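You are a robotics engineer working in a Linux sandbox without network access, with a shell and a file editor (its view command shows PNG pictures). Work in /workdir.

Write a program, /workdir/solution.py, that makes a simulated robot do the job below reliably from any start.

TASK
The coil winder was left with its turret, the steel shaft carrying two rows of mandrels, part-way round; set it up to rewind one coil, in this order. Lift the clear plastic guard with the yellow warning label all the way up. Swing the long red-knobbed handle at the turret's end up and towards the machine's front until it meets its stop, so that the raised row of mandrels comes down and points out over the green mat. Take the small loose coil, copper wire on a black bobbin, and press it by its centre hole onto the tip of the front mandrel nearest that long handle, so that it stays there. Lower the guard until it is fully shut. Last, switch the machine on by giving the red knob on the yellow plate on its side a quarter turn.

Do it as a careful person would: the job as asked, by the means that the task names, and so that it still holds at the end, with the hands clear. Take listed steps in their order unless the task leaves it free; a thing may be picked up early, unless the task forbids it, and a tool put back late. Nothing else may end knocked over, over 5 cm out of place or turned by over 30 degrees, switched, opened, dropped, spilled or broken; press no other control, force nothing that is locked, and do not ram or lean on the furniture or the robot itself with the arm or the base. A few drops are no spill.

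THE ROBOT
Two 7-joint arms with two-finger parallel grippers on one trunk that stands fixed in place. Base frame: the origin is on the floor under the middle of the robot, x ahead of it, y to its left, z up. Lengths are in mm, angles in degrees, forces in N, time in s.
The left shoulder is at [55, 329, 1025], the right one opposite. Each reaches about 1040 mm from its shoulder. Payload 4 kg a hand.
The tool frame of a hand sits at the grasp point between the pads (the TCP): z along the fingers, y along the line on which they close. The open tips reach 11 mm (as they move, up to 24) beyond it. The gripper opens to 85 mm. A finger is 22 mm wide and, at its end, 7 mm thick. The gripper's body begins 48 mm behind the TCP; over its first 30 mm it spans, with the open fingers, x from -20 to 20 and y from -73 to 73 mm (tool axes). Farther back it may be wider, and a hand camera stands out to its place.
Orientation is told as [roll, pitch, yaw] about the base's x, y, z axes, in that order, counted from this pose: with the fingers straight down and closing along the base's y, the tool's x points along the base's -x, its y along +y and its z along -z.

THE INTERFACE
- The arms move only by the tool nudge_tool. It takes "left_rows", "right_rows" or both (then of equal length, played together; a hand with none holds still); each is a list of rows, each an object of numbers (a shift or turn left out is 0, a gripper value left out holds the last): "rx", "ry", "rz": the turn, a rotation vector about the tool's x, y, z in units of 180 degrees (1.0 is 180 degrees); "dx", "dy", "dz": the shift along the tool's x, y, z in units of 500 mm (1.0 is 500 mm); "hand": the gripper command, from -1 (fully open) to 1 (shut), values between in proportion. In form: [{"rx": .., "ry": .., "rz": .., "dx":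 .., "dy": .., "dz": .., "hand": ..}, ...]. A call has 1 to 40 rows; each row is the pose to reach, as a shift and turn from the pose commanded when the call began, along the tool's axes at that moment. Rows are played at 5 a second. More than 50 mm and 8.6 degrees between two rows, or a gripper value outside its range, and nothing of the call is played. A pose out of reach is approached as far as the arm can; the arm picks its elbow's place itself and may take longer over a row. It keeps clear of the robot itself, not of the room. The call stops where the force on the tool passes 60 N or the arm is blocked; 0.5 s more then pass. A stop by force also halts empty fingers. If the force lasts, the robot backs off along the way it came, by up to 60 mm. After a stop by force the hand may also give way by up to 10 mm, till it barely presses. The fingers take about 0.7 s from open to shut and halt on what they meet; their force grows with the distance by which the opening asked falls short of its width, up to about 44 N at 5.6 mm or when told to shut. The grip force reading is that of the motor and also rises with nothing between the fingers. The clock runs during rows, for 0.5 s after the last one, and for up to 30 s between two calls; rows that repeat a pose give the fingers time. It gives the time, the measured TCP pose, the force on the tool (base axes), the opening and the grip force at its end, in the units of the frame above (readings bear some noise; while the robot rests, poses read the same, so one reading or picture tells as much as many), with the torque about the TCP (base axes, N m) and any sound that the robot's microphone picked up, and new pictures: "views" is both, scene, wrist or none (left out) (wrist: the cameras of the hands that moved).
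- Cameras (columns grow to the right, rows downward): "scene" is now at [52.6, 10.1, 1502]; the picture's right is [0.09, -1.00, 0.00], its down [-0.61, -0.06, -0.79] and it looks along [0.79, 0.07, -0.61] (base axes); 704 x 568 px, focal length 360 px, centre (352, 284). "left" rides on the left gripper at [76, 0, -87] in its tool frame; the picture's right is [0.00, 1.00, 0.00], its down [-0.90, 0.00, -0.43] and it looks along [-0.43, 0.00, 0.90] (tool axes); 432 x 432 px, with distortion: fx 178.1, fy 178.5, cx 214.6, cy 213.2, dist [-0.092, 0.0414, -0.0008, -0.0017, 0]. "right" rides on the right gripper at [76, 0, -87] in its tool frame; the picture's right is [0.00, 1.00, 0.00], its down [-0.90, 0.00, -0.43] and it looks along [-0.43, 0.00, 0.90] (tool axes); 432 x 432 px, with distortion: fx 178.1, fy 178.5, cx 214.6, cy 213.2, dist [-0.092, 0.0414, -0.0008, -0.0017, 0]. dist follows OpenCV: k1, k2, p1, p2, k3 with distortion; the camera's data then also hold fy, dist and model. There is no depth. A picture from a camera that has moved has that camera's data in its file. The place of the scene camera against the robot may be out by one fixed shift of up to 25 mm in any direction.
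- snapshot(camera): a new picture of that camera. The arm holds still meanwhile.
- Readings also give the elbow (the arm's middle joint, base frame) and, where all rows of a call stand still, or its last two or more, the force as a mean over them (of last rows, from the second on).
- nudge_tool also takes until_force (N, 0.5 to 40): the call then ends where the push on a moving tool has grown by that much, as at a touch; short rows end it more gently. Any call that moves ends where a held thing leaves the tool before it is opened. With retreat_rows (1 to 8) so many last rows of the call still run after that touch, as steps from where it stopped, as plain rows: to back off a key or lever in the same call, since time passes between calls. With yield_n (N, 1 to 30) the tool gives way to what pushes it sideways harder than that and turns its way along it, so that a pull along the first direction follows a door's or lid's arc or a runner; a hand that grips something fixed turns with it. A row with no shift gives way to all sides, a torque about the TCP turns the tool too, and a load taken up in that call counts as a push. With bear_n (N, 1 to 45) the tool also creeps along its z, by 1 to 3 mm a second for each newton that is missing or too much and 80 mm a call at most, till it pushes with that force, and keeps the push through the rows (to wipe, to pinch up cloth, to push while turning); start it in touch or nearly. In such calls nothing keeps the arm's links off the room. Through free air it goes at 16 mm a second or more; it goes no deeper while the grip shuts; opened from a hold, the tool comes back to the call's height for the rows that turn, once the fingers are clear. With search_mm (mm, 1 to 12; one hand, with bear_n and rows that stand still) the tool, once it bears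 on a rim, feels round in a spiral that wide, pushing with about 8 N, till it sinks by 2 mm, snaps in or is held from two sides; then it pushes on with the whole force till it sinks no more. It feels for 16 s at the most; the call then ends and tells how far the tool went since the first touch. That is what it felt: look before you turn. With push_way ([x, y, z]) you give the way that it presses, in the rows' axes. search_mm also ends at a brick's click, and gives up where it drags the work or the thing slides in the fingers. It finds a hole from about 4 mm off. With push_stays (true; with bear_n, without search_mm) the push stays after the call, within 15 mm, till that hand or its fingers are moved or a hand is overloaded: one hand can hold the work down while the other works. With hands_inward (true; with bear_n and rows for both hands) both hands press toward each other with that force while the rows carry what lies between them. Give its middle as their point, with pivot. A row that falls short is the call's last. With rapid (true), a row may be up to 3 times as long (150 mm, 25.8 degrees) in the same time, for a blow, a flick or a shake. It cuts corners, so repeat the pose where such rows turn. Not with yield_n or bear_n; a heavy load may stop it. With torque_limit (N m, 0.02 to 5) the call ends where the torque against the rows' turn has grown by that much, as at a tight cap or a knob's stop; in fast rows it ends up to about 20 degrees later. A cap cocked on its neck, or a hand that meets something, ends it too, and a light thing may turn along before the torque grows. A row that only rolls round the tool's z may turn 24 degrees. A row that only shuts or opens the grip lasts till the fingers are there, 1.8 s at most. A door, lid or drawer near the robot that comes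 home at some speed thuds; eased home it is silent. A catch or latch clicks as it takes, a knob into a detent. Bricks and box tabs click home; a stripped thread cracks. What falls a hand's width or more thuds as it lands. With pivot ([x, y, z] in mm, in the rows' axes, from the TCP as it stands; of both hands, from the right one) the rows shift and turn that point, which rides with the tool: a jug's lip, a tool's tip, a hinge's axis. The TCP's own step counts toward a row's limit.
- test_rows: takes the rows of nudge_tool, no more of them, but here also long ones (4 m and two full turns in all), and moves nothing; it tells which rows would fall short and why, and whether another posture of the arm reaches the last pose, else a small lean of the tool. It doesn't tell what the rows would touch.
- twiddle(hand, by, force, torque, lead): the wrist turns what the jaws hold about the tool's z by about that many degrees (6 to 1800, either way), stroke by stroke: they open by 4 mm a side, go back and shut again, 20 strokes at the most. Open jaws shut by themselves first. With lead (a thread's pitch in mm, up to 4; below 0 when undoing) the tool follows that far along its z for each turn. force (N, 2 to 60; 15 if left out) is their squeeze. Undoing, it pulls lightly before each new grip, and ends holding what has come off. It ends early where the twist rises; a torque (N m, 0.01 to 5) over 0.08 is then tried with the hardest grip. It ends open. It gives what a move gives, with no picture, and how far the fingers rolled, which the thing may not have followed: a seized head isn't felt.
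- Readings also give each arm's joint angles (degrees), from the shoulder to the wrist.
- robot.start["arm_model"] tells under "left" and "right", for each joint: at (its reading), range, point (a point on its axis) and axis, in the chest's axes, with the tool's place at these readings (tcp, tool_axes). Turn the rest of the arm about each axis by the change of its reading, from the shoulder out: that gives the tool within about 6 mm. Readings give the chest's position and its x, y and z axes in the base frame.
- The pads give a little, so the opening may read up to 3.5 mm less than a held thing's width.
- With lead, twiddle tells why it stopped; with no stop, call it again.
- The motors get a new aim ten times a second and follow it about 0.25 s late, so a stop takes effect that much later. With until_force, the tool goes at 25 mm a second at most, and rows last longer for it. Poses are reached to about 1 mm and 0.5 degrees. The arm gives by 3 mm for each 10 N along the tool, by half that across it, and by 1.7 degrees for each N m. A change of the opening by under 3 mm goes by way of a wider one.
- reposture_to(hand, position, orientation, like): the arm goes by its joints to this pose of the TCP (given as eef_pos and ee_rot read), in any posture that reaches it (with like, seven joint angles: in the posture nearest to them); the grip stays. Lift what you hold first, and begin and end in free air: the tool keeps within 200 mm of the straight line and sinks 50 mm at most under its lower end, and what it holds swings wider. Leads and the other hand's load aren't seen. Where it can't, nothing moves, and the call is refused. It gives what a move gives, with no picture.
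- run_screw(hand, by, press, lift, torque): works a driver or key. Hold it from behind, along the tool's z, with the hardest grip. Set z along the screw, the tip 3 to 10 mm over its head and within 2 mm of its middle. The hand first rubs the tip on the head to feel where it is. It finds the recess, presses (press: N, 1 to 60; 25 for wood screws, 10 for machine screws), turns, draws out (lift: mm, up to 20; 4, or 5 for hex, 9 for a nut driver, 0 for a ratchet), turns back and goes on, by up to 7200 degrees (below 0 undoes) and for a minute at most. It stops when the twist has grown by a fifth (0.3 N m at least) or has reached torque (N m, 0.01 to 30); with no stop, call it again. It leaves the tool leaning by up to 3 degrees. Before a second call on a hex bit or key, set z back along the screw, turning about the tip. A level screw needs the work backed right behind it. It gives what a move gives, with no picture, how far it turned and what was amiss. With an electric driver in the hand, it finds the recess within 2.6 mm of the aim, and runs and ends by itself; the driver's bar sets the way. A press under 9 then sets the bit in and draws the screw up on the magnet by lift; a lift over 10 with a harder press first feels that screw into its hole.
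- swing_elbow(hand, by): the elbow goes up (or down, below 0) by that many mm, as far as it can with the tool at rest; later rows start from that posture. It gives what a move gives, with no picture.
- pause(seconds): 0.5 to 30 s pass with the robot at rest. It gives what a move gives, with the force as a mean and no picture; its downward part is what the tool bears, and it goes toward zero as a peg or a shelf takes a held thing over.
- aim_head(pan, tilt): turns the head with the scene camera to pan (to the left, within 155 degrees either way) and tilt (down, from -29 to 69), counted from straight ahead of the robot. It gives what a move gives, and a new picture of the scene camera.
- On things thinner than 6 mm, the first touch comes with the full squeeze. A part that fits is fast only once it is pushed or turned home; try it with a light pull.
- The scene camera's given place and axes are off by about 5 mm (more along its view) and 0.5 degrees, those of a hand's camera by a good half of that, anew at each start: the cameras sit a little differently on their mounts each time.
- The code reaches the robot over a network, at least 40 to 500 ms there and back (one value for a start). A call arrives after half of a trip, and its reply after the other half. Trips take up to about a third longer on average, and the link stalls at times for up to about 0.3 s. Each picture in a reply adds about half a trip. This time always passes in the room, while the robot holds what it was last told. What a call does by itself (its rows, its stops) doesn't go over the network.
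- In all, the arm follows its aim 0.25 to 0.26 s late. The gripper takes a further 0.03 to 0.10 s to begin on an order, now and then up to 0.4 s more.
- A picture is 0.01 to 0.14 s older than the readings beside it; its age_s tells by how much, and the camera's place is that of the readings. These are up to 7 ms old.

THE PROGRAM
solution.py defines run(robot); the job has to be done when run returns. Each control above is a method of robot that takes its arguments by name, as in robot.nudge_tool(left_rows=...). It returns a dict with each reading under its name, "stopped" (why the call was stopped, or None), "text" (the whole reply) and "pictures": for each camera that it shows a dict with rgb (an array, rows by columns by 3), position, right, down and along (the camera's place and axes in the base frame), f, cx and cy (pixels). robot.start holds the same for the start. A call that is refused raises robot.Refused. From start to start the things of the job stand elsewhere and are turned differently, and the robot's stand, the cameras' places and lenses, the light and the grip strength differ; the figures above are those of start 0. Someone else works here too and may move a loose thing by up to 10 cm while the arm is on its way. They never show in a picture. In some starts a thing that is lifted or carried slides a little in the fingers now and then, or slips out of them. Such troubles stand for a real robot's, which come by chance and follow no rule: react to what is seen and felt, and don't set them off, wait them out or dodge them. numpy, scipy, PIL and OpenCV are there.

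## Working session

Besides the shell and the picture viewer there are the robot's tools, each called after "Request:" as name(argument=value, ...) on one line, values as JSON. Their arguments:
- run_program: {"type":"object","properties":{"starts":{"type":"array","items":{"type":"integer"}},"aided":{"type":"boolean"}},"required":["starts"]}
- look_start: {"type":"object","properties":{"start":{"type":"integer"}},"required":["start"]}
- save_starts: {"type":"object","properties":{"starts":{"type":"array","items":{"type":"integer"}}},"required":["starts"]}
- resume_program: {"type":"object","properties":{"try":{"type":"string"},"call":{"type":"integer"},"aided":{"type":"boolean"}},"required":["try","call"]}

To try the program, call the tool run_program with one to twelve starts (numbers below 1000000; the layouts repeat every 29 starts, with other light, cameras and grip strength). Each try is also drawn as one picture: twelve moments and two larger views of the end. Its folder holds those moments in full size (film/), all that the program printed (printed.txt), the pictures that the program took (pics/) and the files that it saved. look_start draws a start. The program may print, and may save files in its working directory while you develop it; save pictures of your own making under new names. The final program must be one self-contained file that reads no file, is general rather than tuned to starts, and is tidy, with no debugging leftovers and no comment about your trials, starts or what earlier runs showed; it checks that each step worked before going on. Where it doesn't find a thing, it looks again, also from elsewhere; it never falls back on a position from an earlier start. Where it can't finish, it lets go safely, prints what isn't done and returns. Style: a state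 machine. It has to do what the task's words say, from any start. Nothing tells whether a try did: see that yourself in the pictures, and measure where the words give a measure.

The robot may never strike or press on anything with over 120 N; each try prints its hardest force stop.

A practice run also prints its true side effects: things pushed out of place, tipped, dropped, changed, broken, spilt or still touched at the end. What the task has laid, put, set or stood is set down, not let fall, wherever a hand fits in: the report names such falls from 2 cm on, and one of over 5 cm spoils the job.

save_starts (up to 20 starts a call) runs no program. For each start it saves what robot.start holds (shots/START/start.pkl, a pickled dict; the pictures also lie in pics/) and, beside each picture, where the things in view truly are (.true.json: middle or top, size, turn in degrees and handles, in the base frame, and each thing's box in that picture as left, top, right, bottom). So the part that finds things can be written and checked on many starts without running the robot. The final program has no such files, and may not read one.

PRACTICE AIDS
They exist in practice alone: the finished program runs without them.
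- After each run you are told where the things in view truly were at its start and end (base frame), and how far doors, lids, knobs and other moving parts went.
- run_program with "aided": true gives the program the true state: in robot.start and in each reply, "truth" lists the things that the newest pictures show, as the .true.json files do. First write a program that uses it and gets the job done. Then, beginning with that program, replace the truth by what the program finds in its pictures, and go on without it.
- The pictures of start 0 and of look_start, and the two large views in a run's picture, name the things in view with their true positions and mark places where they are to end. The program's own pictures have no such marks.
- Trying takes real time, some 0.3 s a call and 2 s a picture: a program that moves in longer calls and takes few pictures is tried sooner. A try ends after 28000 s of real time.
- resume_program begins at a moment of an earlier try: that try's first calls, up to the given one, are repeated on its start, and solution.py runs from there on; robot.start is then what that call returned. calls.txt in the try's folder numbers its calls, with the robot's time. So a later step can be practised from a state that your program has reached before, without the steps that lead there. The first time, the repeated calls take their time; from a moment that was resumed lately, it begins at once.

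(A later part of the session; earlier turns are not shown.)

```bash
        """Lowers the coil from `above` until it rests, lets go and draws back."""
        rig, side = self.rig, self.carry.side
        rig.follow(side, [above, shifted(rest, -2 * Z)], step=2, until_force=4)
        rig.grip(side, Grasp.OPENING)
        self.held = None
        rig.follow(side, [above, backed(above, 70)], step=12)

    def put_back(self):
        """Returns the coil to where it was taken from, to be gripped anew."""
        rest, *way = self.carry.work
        above = shifted(rest, 12 * Z)
        self.rig.follow(self.carry.side, way[::-1] + [above], step=16)
        self.set_down(above, rest)

    def take_coil(self):
        rig, coil = self.rig, self.coil
        deliveries = [Delivery(grasp, roll) for grasp in grasps(coil, (45, 35, 55)) for roll in (Z, -Z, X, -X)]
        shifts = [Shift(grasp, place) for grasp in grasps(coil, (45, 25, 60, 0)) for place in ((-300, 330), (-330, 280))]
        way, q = rig.choose(deliveries + shifts * (self.shifts < 3), lambda way: way.move(coil), enough=ROOM["coil"])
        move = self.pick(way, q)
        if isinstance(way, Shift):
            self.shifts += 1
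            self.take_along(move.work[1:])
            self.set_down(move.work[-1], move.way_out[0])
            return State.FIND_COIL
        self.attitude = way.attitude(self.coil)
        self.take_along(move.work[1:3])
        self.see_grip()
        self.take_along(move.work[3:])
        return State.PRESS_COIL

    def see_grip(self):
        """Measures how the coil sits in the fingers."""
        side = self.carry.side
        view, tool = self.view(side), self.rig.pose(side)
        coil, _ = held_coil(view, tool, self.rig.opening(side), in_room(tool, self.held))
        self.held = in_hand(tool, coil)

    def depth(self):
        """How far the held coil is on the pin."""
        return PIN_TIP[1] + COIL[2] / 2 - in_room(self.rig.pose(self.carry.side), self.held).p[1]

    def push(self):
        """Feels for the pin with the coil's hole and presses the coil home; tells whether it went home."""
        rig, side = self.rig, self.carry.side
        for _ in range(2):
            rig.glide(side, [at_pin(self.held, self.attitude, 8)], step=8)
        rig.follow(side, [at_pin(self.held, self.attitude, -10)], step=1.5, until_force=4)
        self.check_grip()
        touch, way = self.depth(), (-Y @ rig.pose(side).R).tolist()
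        rig.call("nudge_tool", **{side + "_rows": [{}] * 4}, bear_n=22, push_way=way, search_mm=7)
        for force in (28, 34, 38):
            self.check_grip()
            before = self.depth()
            if before - touch < 2:
                return False
            R = at_pin(self.held, self.attitude, 0).R
            straight = Pose(in_room(rig.pose(side), self.held).p - R @ self.held.p, R)
            rig.follow(side, [straight], angle=1, rest=8, bear_n=force, push_way=(-Y @ rig.pose(side).R).tolist())
            if self.depth() - before < 2 and self.depth() - touch > 12 and self.depth() > 14:
                return True
        return False

    def press_coil(self):
        rig, side = self.rig, self.carry.side
        for _ in range(3):
            self.see_grip()
            try:
                home = self.push()
                if home:
                    rig.grip(side, Grasp.OPENING)
                    self.held = None
            finally:
                rig.follow(side, [shifted(rig.pose(side), 45 * Y)], step=5)
            if home:
                rig.follow(side, [backed(rig.pose(side), 50)])
                if not self.coil_is_on(self.stand_back()):
                    raise Trouble("the coil did not stay on the mandrel")
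                return State.SHUT_GUARD
            self.check_grip()
        raise Trouble("the coil does not go onto the mandrel")


def run(robot):
    Job(robot).run()
E
python3 - <<'E'
s=open('/workdir/src/a_head.py').read()
s=s.replace("from collections import namedtuple\n","from collections import Counter, namedtuple\nfrom contextlib import suppress\nfrom enum import Enum\n")
open('/workdir/src/a_head.py','w').write(s)
s=open('/workdir/src/d_see.py').read()
s=s.replace('''def gauge(''','''DIALS = {
    "guard": ("yellow", corners(LABEL).mean(0) + GLOBE[:60] * [32, 7, 0], HINGE, np.arange(-15.0, 116)),
    "turret": ("red", BALL + 0.9 * BALL_RADIUS * GLOBE[:60], SHAFT, np.arange(-15.0, 181)),
    "switch": ("red", np.vstack([SWITCH + vec(-16, y, 0) + GLOBE[:30] * [2, 3, 3] for y in (-11, 11)]), SWITCH,
               np.arange(-45.0, 136, 3)),
}
"""For each part that turns: the colour and some points of what shows its angle, its pivot, the angles to try."""


def gauge(''')
open('/workdir/src/d_see.py','w').write(s)
s=open('/workdir/src/g_job.py').read()
s=s.replace('''class State(Enum):''','''ROOM = {"guard": 7, "turret": 25, "switch": 15, "coil": 14}
"""The gap in mm that is enough for the hand that works on each part."""
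SLACK = {"guard": 8, "turret": 5, "switch": 20}
"""How far in degrees a part may seem to be from its stop in a picture."""


class State(Enum):''')
open('/workdir/src/g_job.py','w').write(s)
E
cat > dev/t_plan.py <<'E'
exec(open('/workdir/dev/mod.py').read())
import sys
class Fake: Refused=KeyError
def rig(n):
    r=Fake(); r.start=st(n); g=Rig(r); g.frame=tr(n)[0]; g.setting=Setting(0,80); g.steps=0
    def rep(side,q):
        t=g.chains[side].forward(q)[0]; g.state=dict(g.state); g.state[side+'_joint angles']=q; g.state[side+'_eef_pos']=t.p; g.steps+=1
        g.state[side+'_ee_rot']=Rotation.from_matrix(t.R@FINGERS_DOWN).as_euler('xyz',degrees=True); return True
    g.reposture=rep; return g
def play(g,mv,q):
    g.state=dict(g.state); g.state[mv.side+'_width']=mv.opening; g.steps=0; t=time.time(); g.travel(mv.side,q); a=g.steps; q=q[None]
    for p,s in g.stages(mv): q=g.chains[mv.side].inverse(q,g.to_base(p),3)[0]
    g.reposture(mv.side,q[0]); g.setting=s; g.steps=0; g.park(mv.side); return f'steps {a},{g.steps} {time.time()-t:.0f}s'
if __name__=='__main__':
  for n in (map(int,sys.argv[1:]) if sys.argv[1:] else [0,1,2,11,5,15,10,13]):
    g=rig(n); g.park('right'); g.park('left'); print('--',n,g.steps)
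    for part,S,a,b in (('guard',guard_strokes(),0,100),('turret',turret_strokes(80),80,0),('guard',guard_strokes(),100,0),('switch',switch_strokes(),0,90)):
        sa=lambda x:g.setting._replace(**{part:x}) if part!='switch' else g.setting
        t=time.time()
        try:
            w,q=g.choose(S,lambda w:w.move(a,b,sa),ROOM[part]); mv=w.move(a,b,sa)
            print(part,w.side,S.index(w),'z',np.round(w.pose_at(a).R[:,2],2).tolist(),round(g.rate(mv)[0],1),q.round(),f'{time.time()-t:.0f}s',play(g,mv,q))
        except Trouble as e: print(part,e)
E
python3 dev/t_plan.py 2>&1 | grep -v Gimbal
```

```text
  print(part,w.side,S.index(w),'z',np.round(w.pose_at(a).R[:,2],2).tolist(),round(g.rate(mv)[0],1),q.round(),f'{time.time()-t:.0f}s',play(g,mv,q))
-- 0 7
guard right 0 z [0.79, 0.0, -0.62] 7.1 [ -17.   43. -100.   91.   94.   87.  100.] 0s steps 3,7 0s
turret left 0 z [0.69, -0.21, -0.69] 73.4 [ 12.  47. -93. 115. -87. -91. -19.] 0s steps 5,9 1s
guard right 0 z [0.79, 0.61, 0.11] 7.1 [ -63.   94. -135.  111.   98.   39.   65.] 0s steps 8,5 0s
switch left 8 z [0.91, -0.42, 0.0] 29.8 [ 87.  61.  22. 100. 125.  63. -85.] 0s steps 8,4 0s
-- 1 7
guard right 0 z [0.79, 0.0, -0.62] 7.1 [-14.  46. -96.  83.  96.  84. 106.] 0s steps 3,7 0s
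turret left 0 z [0.69, -0.21, -0.69] 70.4 [  7.  39. -81. 111. -89. -74. -12.] 0s steps 4,5 0s
guard right 0 z [0.79, 0.61, 0.11] 7.1 [ -72.   72. -105.  103.   28.    4.  122.] 0s steps 7,3 0s
switch left 0 z [1.0, 0.0, 0.0] 26.8 [ 59.  78. -39.  61. 132.  99. -35.] 0s steps 7,6 0s
-- 2 7
guard right 0 z [0.79, 0.0, -0.62] 7.1 [ -7.  44. -95.  86.  95.  89.  99.] 0s steps 4,8 1s
turret left 0 z [0.69, -0.21, -0.69] 69.0 [  0.  32. -88. 122. -93. -71. -18.] 0s steps 4,5 0s
guard right 0 z [0.79, 0.61, 0.11] 7.1 [-77.  58. -97. 115.  59. -14.  81.] 0s steps 7,4 0s
switch left 0 z [1.0, 0.0, 0.0] 20.4 [ 61.  71. -34.  78. 123. 105. -47.] 0s steps 6,4 0s
-- 11 7
guard right 0 z [0.79, 0.0, -0.62] 7.1 [ -1.  32. -64.  78.  77.  66. 106.] 0s steps 4,7 0s
turret left 0 z [0.69, -0.21, -0.69] 63.9 [ -4.  35. -85. 118. -90. -68. -12.] 0s steps 4,5 0s
guard right 0 z [0.79, 0.61, 0.11] 7.1 [-69.  64. -99. 107.  45.  -6. 100.] 0s steps 7,3 0s
switch left 0 z [1.0, 0.0, 0.0] 26.8 [ 74.  66.  -0.  76. 103.  80. -53.] 0s steps 5,5 0s
-- 5 14
guard right 0 z [0.79, 0.0, -0.62] 7.1 [  20.   23.  -38.   80. -116.  -60.  -75.] 0s steps 7,7 0s
turret left 0 z [0.69, -0.21, -0.69] 48.0 [  24.    2.  -33.  129. -109.  -31.   -6.] 0s steps 6,5 0s
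guard right 0 z [0.79, 0.61, 0.11] 7.1 [ -73.   47.  -90.  118. -132.   24.  -95.] 0s steps 7,3 0s
switch left 0 z [1.0, 0.0, 0.0] 26.8 [ 71.  63. -11.  90. 107.  92. -61.] 0s steps 10,8 1s
-- 15 8
guard right 0 z [0.79, 0.0, -0.62] 7.1 [  16.   29.  -44.   72. -112.  -62.  -72.] 0s steps 5,9 0s
turret left 0 z [0.69, -0.21, -0.69] 63.3 [-16.  36. -94. 124. -89. -68. -11.] 0s steps 4,6 0s
guard right 0 z [0.79, 0.61, 0.11] 7.1 [ 29.  28.  63. 113.  53. -90.  25.] 0s steps 9,7 0s
switch left 0 z [1.0, 0.0, 0.0] 26.8 [ 66.  64. -10.  87. 111.  88. -59.] 0s steps 6,5 0s
-- 10 7
guard right 0 z [0.79, 0.0, -0.62] 7.1 [  70.   59.  151.  116.  -57.   73. -146.] 0s steps 3,3 0s
turret left 0 z [0.69, -0.21, -0.69] 71.4 [ 26.  35. -62. 101. -97. -36.  21.] 0s steps 4,9 0s
guard right 0 z [0.79, 0.61, 0.11] 7.1 [  19.   -6.  133.  131.  -79.  103. -143.] 0s steps 3,4 0s
switch right 82 z [0.37, 0.0, -0.93] 7.6 [-129.  -42.  -34.  138.  -43.   70. -114.] 2s steps 4,4 0s
-- 13 3
guard right 0 z [0.79, 0.0, -0.62] 7.1 [  63.  -37.   25.  122. -113.  -89.  -86.] 0s steps 6,8 0s
turret left 0 z [0.69, -0.21, -0.69] 32.4 [-147.  -53.   97.   96.   98.   64. -164.] 0s steps 5,11 1s
guard right 0 z [0.79, 0.61, 0.11] 7.1 [  34.  -99.   33.  116. -133.  -50.  -85.] 0s steps 5,6 0s
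switch right 66 z [0.47, 0.0, -0.88] 8.6 [-147.  -28.  -30.  141.  -46.   64.  -84.] 2s steps 4,11 1s
```

```bash
cd /workdir && wc -l src/*.py && cat src/a_head.py src/b_plan.py src/c_rig.py
```

```text
  110 src/a_head.py
  126 src/b_plan.py
  216 src/c_rig.py
  233 src/d_see.py
  144 src/e_coil.py
  156 src/f_ways.py
  370 src/g_job.py
 1355 total
"""Sets up the coil winder: guard up, turret round, coil on, guard down, switch on.

Lengths are in mm, angles in degrees and forces in N. Once the machine is found, all poses are in the
machine's frame: X along the turret's shaft away from the long handle, Y towards the green mat, Z up,
with the origin on the floor under the middle of the shaft.
"""
import itertools
import warnings
from collections import Counter, namedtuple
from contextlib import suppress
from enum import Enum

import cv2
import numpy as np
from scipy import ndimage
from scipy.optimize import least_squares
from scipy.spatial.transform import Rotation

X, Y, Z = np.eye(3)
SIDES = ("left", "right")

# The hand
FINGERS_DOWN = np.diag([-1.0, 1.0, -1.0])
FULL_OPENING = 85.0
LENS = np.array([76.0, 0.0, -87.0])
LENS_TILT = 25.6
FINGERTIP = 22.0
PAD_HALF_WIDTH = 11.0

# The machine's dimensions
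BENCH_Z, MAT_Z = 710.0, 800.0
SHAFT = np.array([0.0, 0.0, 972.0])
BALL = np.array([-441.5, -11.5, 1060.8])
BALL_RADIUS = 17.0
HINGE = np.array([0.0, -294.0, 1122.0])
BOW = np.array([-137.0, -174.0, 1124.0])
GUARD_SWING = 100.0
SWITCH = np.array([-335.0, -309.0, 945.0])
PIN_TIP = np.array([-226.0, 127.0, 937.0])
BENCH = (-420.0, 800.0, -890.0, 605.0, 0.0, BENCH_Z)
MAT = (-301.5, 300.0, 60.0, 214.8, MAT_Z, MAT_Z)
PLATE = (-327.3, -323.0, -332.7, -285.7, 923.0, 970.0)
LABEL = (-20.0, 61.0, -237.3, -217.0, 1090.0, 1090.0)
COIL = np.array([25.6, 23.4, 19.0])


class Trouble(Exception):
    """A step that did not go as planned."""


# ---------------------------------------------------------------- geometry

Pose = namedtuple("Pose", "p R")


def vec(*values):
    return np.array(values, float)


def unit(v):
    return np.asarray(v, float) / np.linalg.norm(v, axis=-1, keepdims=True)


def turn(axis, degrees):
    return Rotation.from_rotvec(unit(axis) * np.radians(degrees)).as_matrix()


def axes(z, x):
    """The rotation with this z axis and an x axis as near to `x` as it can be."""
    z = unit(z)
    x = unit(x - z * (x @ z))
    return np.column_stack([x, np.cross(z, x), z])


def swung(point, pivot, degrees):
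    """A point of a part that has turned about an axis along X through `pivot`."""
    return (point - pivot) @ turn(X, degrees).T + pivot


def backed(pose, distance):
    return Pose(pose.p - distance * pose.R[:, 2], pose.R)


def shifted(pose, shift):
    return Pose(pose.p + shift, pose.R)


def looking(eye, target, up):
    """The tool pose that puts its camera at `eye`, aimed at `target`, with `up` at the picture's top."""
    R = axes(target - eye, up) @ turn(Y, LENS_TILT)
    return Pose(eye - R @ LENS, R)


def between(start, end, step, angle):
    """Evenly spaced poses from just after `start` to `end`."""
    twist = Rotation.from_matrix(start.R.T @ end.R).as_rotvec()
    count = max(np.linalg.norm(end.p - start.p) / step, np.degrees(np.linalg.norm(twist)) / angle, 1)
    parts = np.linspace(0, 1, int(np.ceil(count)) + 1)[1:]
    return [Pose(start.p + s * (end.p - start.p), start.R @ Rotation.from_rotvec(s * twist).as_matrix())
            for s in parts]


def corners(box):
    """The corners of a box that is given as (x0, x1, y0, y1, z0, z1)."""
    return np.array(list(itertools.product(box[:2], box[2:4], box[4:])), float)


def wrapped(degrees, period=360.0):
    return (degrees + period / 2) % period - period / 2


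# ---------------------------------------------------------------- the arms and the room

class Chain:
    """Kinematics of one arm in the base frame, for arrays of postures."""

    def __init__(self, start, side):
        model = start["arm_model"][side]
        chest, origin = np.array(start["chest axes"]).T, np.array(start["chest position"])
        self.points = np.array(model["point"]) @ chest.T + origin
        self.axes = unit(np.array(model["axis"]) @ chest.T)
        self.tcp = chest @ model["tcp"] + origin
        self.tool = Rotation.from_matrix(chest @ np.array(model["tool_axes"]).T).as_matrix()
        self.at = np.array(model["at"])
        self.low, self.high = np.array(model["range"]).T
        self.cross = np.array([np.cross(np.eye(3), axis) for axis in self.axes])

    def forward(self, q):
        """The tool's pose, and a point on and the direction of each joint's axis."""
        angle = np.radians(q - self.at)[..., None, None]
        turns = np.eye(3) + np.sin(angle) * self.cross + (1 - np.cos(angle)) * (self.cross @ self.cross)
        R, t = np.broadcast_to(np.eye(3), q.shape[:-1] + (3, 3)), 0.0
        points, directions = np.empty((2,) + q.shape + (3,))
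        for i in range(7):
            points[..., i, :] = R @ self.points[i] + t
            directions[..., i, :] = R @ self.axes[i]
            R = R @ turns[..., i, :, :]
            t = points[..., i, :] - R @ self.points[i]
        return Pose(R @ self.tcp + t, R @ self.tool), points, directions

    def inverse(self, q, goal, rounds):
        """Moves the postures `q` towards `goal` by least joint motion; also gives the miss in mm."""
        lever = 300.0
        for left in range(rounds, -1, -1):
            tool, points, directions = self.forward(q)
            twist = Rotation.from_matrix(goal.R @ tool.R.transpose(0, 2, 1)).as_rotvec()
            miss = np.concatenate([(goal.p - tool.p) / lever, twist], -1)
            if left:
                J = np.concatenate([np.cross(directions, tool.p[:, None] - points) / lever, directions], -1)
                step = (J @ np.linalg.solve(J.transpose(0, 2, 1) @ J + 1e-3 * np.eye(6), miss[..., None]))[..., 0]
                step /= np.maximum(1, np.abs(step).max(-1, keepdims=True) / 0.6)
                q = np.clip(q + np.degrees(step), self.low, self.high)
        return q, np.linalg.norm(miss, axis=-1) * lever

    def slack(self, q):
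        """How far the posture is from the joints' ends and from a straight elbow."""
        return np.minimum(np.minimum(q - self.low, self.high - q).min(-1), q[..., 3] - 15)

    def balls(self, q, opening):
        """Spheres that cover the arm: upper arm, forearm, hand, and last the four of the fingers."""
        tool, points, _ = self.forward(q)
        shoulder, elbow, wrist = points[..., 1, :], points[..., 3, :], points[..., 5, :]
        arm = [shoulder + s * (elbow - shoulder) for s in np.linspace(0, 1, 7)]
        arm += [elbow + s * (wrist - elbow) for s in np.linspace(0, 1, 6)[1:]]
        half = opening / 2
        hand = np.array(
            [(0, 0, -255, 48), (0, 0, -205, 45), (0, 0, -160, 44), (0, 0, -120, 42), (0, 0, -85, 34),
             (81, 0, -97, 18), (55, 0, -112, 14), (56, 25, -153, 22), (56, -25, -153, 22), (-47, 0, -106, 19)]
            + [(0, s * (26 + half * 0.65), -62, 22) for s in (-1, 1)]
            + [(0, s * (half + 14), -32, 17) for s in (-1, 1)]
            + [(0, s * (half + 2), z, 12) for z in (-6, 11 - half / 4) for s in (-1, 1)], float)
        centres = tool.p[..., None, :] + hand[:, :3] @ np.swapaxes(tool.R, -1, -2)
        radii = np.concatenate([[62, 58, 54, 52, 52, 56, 62, 54, 50, 50, 52, 58], hand[:, 3]])
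        return np.concatenate([np.stack(arm, -2), centres], -2), radii


def box_distance(points, boxes):
    """Distance of each point from the nearest of some boxes, given as (x0, x1, y0, y1, z0, z1)."""
    boxes = np.asarray(boxes, np.float32)
    points = points.astype(np.float32)
    total = 0
    for i in range(3):
        along = points[..., i, None]
        total = total + np.maximum(np.maximum(boxes[:, 2 * i] - along, along - boxes[:, 2 * i + 1]), 0) ** 2
    return np.sqrt(total.min(-1))


TRUNK = [(-130, 170, -462, 462, 0, 742), (-75, -25, -25, 25, 740, 1450), (-130, 85, -110, 110, 1430, 1600)]
FIXTURES = [
    BENCH,
    (-2500, 800, -1500, -880, 0, 2500),             # wall
    (-2500, -1080, -890, -400, 0, 1000),            # cabinet
    (-400, -340, -890, -820, 700, 990),             # plug
    (-303, 305, -250, 216, 786, MAT_Z),             # shelf with the mat
    (-255, 260, -250, 120, BENCH_Z, 786),
    (-275, 290, -250, 85, MAT_Z, 828),              # empty bobbins
    (-200, 290, -250, 60, MAT_Z, 850),
    (-90, 10, 200, 275, BENCH_Z, 810),              # tape
    (-320, -280, -165, 68, BENCH_Z, 830),           # turret's pedestal
    (-320, -280, -165, 60, 830, 900),
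    (-325, -285, -75, 50, 900, 1012),
    (-345, -300, -46, 46, 926, 1018),               # hub
    (-367, -340, -24, 24, 948, 996),
    (-300, 400, -55, 55, 915, 1025),                # shaft
    (-323, 330, -582, -243, BENCH_Z, 1106),         # housing
    (-217, -183, -316, -235, 1100, 1136),           # guard's hinge
    (-233, 285, -530, -514, 1100, 1240),            # tensioners
    (-243, 292, -567, -481, 1234, 1316),
    (-231, 280, -490, -330, 1312, 1356),
    (330, 700, -300, 300, BENCH_Z, 1200),           # control panel
]
SWITCH_BOX = [(-356, -320, -334, -284, 920, 970)]
GUARD = [(-340, 385, -246, -92, 1085, 1093), (-340, -332, -246, -92, 975, 1093),
         (-212, -188, -250, -180, 1093, 1102), (-212, -188, -290, -228, 1093, 1133)]
BOW_BOX = [(-150, -50, -179, -169, 1093, 1129)]
MANDRELS = [(-245, 300, 0, 108, 922, 975), (-250, 300, -128, 0, 969, 1022), (-140, 280, 100, 128, 932, 942)]
PIN_BOX = [(-240, -212, 100, 128, 923, 951)]
HUB = np.array([-360.0, -2.0, 982.0])

Setting = namedtuple("Setting", "guard turret")
"""How far the guard is up, and how far the turret is from its front stop."""


def room_distance(points, setting, holding):
    """Distance of points from the machine and the furniture, less the part that the hand is `holding`."""
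    guard = GUARD + (BOW_BOX if holding != "bow" else [])
    mandrels = MANDRELS + (PIN_BOX if holding != "coil" else [])
    fixtures = FIXTURES + (SWITCH_BOX if holding != "switch" else [])
    distance = np.minimum(box_distance(points, fixtures), box_distance(swung(points, HINGE, -setting.guard), guard))
    distance = np.minimum(distance, box_distance(swung(points, SHAFT, -setting.turret), mandrels))
    if holding != "ball":
        hub, ball = swung(np.array([HUB, BALL]), SHAFT, setting.turret)
        along = np.clip((points - hub) @ (ball - hub) / np.sum((ball - hub) ** 2), 0, 1)[..., None]
        distance = np.minimum(distance, np.linalg.norm(points - hub - along * (ball - hub), axis=-1) - BALL_RADIUS)
    return distance



Move = namedtuple("Move", "side way_in work way_out opening holding settings", defaults=(FULL_OPENING, None, None))
"""A stretch of work for one hand: three lists of poses, its opening, what it holds, the settings it works through."""


class Rig:
    """The robot as seen from the machine's frame, with motions that keep clear of the room."""

    def __init__(self, robot):
        self.robot, self.state = robot, robot.start
        self.chains = {side: Chain(robot.start, side) for side in SIDES}
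        self.frame = Pose(np.zeros(3), np.eye(3))
        self.setting = Setting(guard=0.0, turret=0.0)
        self.refused = {side: [] for side in SIDES}
        self.random = np.random.default_rng(1)

    # Readings

    def call(self, control, **arguments):
        self.state = getattr(self.robot, control)(**arguments)
        return self.state["stopped"]

    def to_base(self, pose):
        return Pose(pose.p @ self.frame.R.T + self.frame.p, self.frame.R @ pose.R)

    def to_machine(self, pose):
        return Pose((pose.p - self.frame.p) @ self.frame.R, self.frame.R.T @ pose.R)

    def pose(self, side):
        R = Rotation.from_euler("xyz", self.state[side + "_ee_rot"], degrees=True).as_matrix() @ FINGERS_DOWN
        return self.to_machine(Pose(np.array(self.state[side + "_eef_pos"]), R))

    def joints(self, side):
        return np.array(self.state[side + "_joint angles"], float)

    def force(self, side):
        return np.array(self.state[side + "_force"]) @ self.frame.R

    def opening(self, side):
        return self.state[side + "_width"]

    def spheres(self):
        """The middles and radii of spheres that cover both arms."""
        centres, radii = zip(*(self.chains[side].balls(self.joints(side), self.opening(side)) for side in SIDES))
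        return (np.vstack(centres) - self.frame.p) @ self.frame.R, np.concatenate(radii)

    # Planning

    def clearance(self, side, q, setting, opening, holding=None):
        """For each posture, the gap to the room and the gap to the robot's own body."""
        other = SIDES[1 - SIDES.index(side)]
        centres, radii = self.chains[side].balls(q, opening)
        room = room_distance((centres - self.frame.p) @ self.frame.R, setting, holding) - radii
        room[:, -4:] += 10 if holding else 0
        posts = {s: (x - 42, x + 42, y - 42, y + 42, 740, 1060) for s in SIDES for x, y, _ in self.chains[s].points[:1]}
        far, far_radii = self.chains[other].balls(self.joints(other), self.opening(other))
        body = [box_distance(centres, TRUNK + [posts[other]]) - radii,
                box_distance(centres[:, 8:], [posts[side]]) - radii[8:],
                (np.linalg.norm(centres[:, 13:, None] - centres[:, None, :6], axis=-1) - radii[:6]).min(-1) - radii[13:],
                (np.linalg.norm(centres[:, :, None] - far, axis=-1) - far_radii).min(-1) - radii]
        body += [5 * np.abs(q - posture).max(-1, keepdims=True) - 50 for posture in self.refused[side]]
        return room.min(-1), np.concatenate(body, -1).min(-1)

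    def stages(self, move):
        """Closely spaced poses all along a move, each with the machine's setting at that moment."""
        settings = move.settings or [self.setting] * len(move.work)
        settings = settings[:1] * len(move.way_in) + settings + settings[-1:] * len(move.way_out)
        poses = move.way_in + move.work + move.way_out
        yield poses[0], settings[0]
        for start, end, setting in zip(poses, poses[1:], settings[1:]):
            yield from ((pose, setting) for pose in between(start, end, 30, 12))

    def rate(self, move):
        """The merit of a move, which is how many mm there are to spare all along, and the posture to begin in."""
        chain, now, stages = self.chains[move.side], self.joints(move.side), list(self.stages(move))
        seeds = np.vstack([now, 0.8 * self.random.uniform(chain.low, chain.high, (120, 7))])
        q, miss = chain.inverse(seeds, self.to_base(stages[0][0]), 22)
        first = q = q[miss < 0.5]
        merit, comfort = np.full((2, len(q)), np.inf)
        for pose, setting in stages:
            if not len(q):
                break
            before, (q, miss) = q, chain.inverse(q, self.to_base(pose), 3)
            room, body = self.clearance(move.side, q, setting, move.opening, move.holding)
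            ease = np.minimum(np.minimum(body - 15, 3 * chain.slack(q)), 2 * (40 - np.abs(q - before).max(-1)))
            merit, comfort = np.minimum(merit, np.minimum(room, ease)), np.minimum(comfort, ease)
            keep = (miss < 1) & (merit > 0)
            first, q, merit, comfort = first[keep], q[keep], merit[keep], comfort[keep]
        if not len(q):
            return 0.0, None
        best = np.argmax(np.minimum(merit, 40) + 0.2 * np.minimum(comfort, 75) - 0.03 * np.abs(first - now).max(-1))
        return merit[best], first[best]

    def choose(self, ways, as_move, enough):
        """The first of the ways whose move has `enough` to spare, or else the best; with the posture to begin in."""
        best = (0.0, None, None)
        for way in ways:
            merit, q = self.rate(as_move(way))
            if merit > best[0]:
                best = (merit, way, q)
            if merit >= enough:
                break
        if best[1] is None:
            raise Trouble("the arms find no room for it")
        return best[1:]

    def route(self, side, goal, margin):
        """Postures to go through, by straight lines in joint space, from the present one to `goal`; or None."""
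        chain, start, opening = self.chains[side], self.joints(side), self.opening(side)

        def gap(q):
            return np.minimum(*self.clearance(side, q, self.setting, opening))

        ends = np.array([start, goal])
        end_gaps = gap(ends)

        def free(a, b):
            q = np.linspace(a, b, int(np.abs(b - a).max() / 2) + 2)
            away = np.abs(q[:, None] - ends).max(-1)
            need = np.minimum(margin, (end_gaps - 3 + away * margin / 45).min(-1))
            return all(np.all(gap(q[part]) >= need[part]) for part in (np.s_[::6], np.s_[:]))

        trees = [[[start]], [[goal]]]
        for attempt in range(2500):
            grown, other = trees[attempt % 2], trees[1 - attempt % 2]
            if attempt:
                aim = start + self.random.random() * (goal - start) + self.random.normal(0, self.random.choice([15, 40, 100]), 7)
                aim = np.clip(aim, chain.low + 4, chain.high - 4)
                branch = min(grown, key=lambda b: np.abs(b[-1] - aim).sum())
                step = aim - branch[-1]
                aim = branch[-1] + step * min(1, self.random.uniform(8, 70) / np.abs(step).max())
                if not free(branch[-1], aim):
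                    continue
                grown.append(branch + [aim])
            near = min(other, key=lambda b: np.abs(b[-1] - grown[-1][-1]).sum())
            if free(grown[-1][-1], near[-1]):
                way = (grown[-1] + near[::-1])[::-1 if attempt % 2 else 1]
                break
        else:
            return None
        route, at = [start], 0
        while at < len(way) - 1:
            at = next(k for k in range(len(way) - 1, at, -1) if k == at + 1 or free(way[at], way[k]))
            route += list(np.linspace(route[-1], way[at], int(np.abs(way[at] - route[-1]).max() / 45) + 2)[1:])
        return route[1:]

    # Motions

    def reposture(self, side, q):
        """Goes straight to a posture nearby; tells whether the robot was willing to."""
        tool = self.chains[side].forward(q)[0]
        with warnings.catch_warnings():
            warnings.simplefilter("ignore")
            angles = Rotation.from_matrix(tool.R @ FINGERS_DOWN).as_euler("xyz", degrees=True)
        try:
            stopped = self.call("reposture_to", hand=side, position=tool.p.tolist(), orientation=angles.tolist(), like=q.tolist())
        except self.robot.Refused:
            self.refused[side].append(q)
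            return False
        if stopped:
            raise Trouble(f"the arm was stopped on its way: {stopped}")
        return True

    def travel(self, side, goal):
        """Takes the arm through free air to a posture."""
        for margin in (32, 26, 20, 16):
            route = self.route(side, goal, margin)
            if route and all(self.reposture(side, q) for q in route):
                return
        raise Trouble("the arm finds no way there")

    def follow(self, side, poses, step=20.0, angle=5.0, rest=2, **options):
        """Moves the tool through poses on straight lines; tells why it was stopped, if it was."""
        path = []
        for pose in poses:
            path += between(path[-1] if path else self.pose(side), pose, step, angle)
        path += path[-1:] * rest
        for first in range(0, len(path), 40):
            now, rows = self.pose(side), []
            for pose in path[first:first + 40]:
                shift = (pose.p - now.p) @ now.R / 500
                twist = Rotation.from_matrix(now.R.T @ pose.R).as_rotvec() / np.pi
                rows.append(dict(zip(("dx", "dy", "dz", "rx", "ry", "rz"), [*shift.tolist(), *twist.tolist()])))
            if self.call("nudge_tool", **{side + "_rows": rows}, **options):
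                break
        return self.state["stopped"]

    def glide(self, side, poses, **options):
        """Like `follow`, where nothing should be met and the last pose has to be reached."""
        stopped = self.follow(side, poses, **options)
        if stopped:
            raise Trouble(f"the hand was stopped: {stopped}")
        if np.linalg.norm(self.pose(side).p - poses[-1].p) > 8:
            raise Trouble("the hand fell short")

    def grip(self, side, opening):
        """Sets the fingers and tells the opening that they reach."""
        if abs(self.opening(side) - opening) > 2:
            self.call("nudge_tool", **{side + "_rows": [{"hand": 1 - 2 * opening / FULL_OPENING}] * 2})
        return self.opening(side)

    def place_hand(self, sides, poses, enough):
        """Takes a hand to the first of the poses at which there is room, and tells which hand it is."""
        moves = [Move(side, [], [pose], [], self.opening(side)) for side in sides for pose in poses]
        move, q = self.choose(moves, lambda move: move, enough)
        self.travel(move.side, q)
        return move.side

    def park(self, side):
        """Folds an idle arm out to its own side."""
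        shoulder, sign = self.chains[side].points[1], 1 if side == "left" else -1
        outs = [turn(Z, sign * bearing) @ X for bearing in (95, 120, 145, 70, 45)]
        poses = [self.to_machine(Pose(shoulder + 300 * out + 170 * Z, axes(-Z, -out))) for out in outs]
        if min(np.linalg.norm(pose.p - self.pose(side).p) for pose in poses) > 20:
            self.place_hand([side], poses, enough=70)
```

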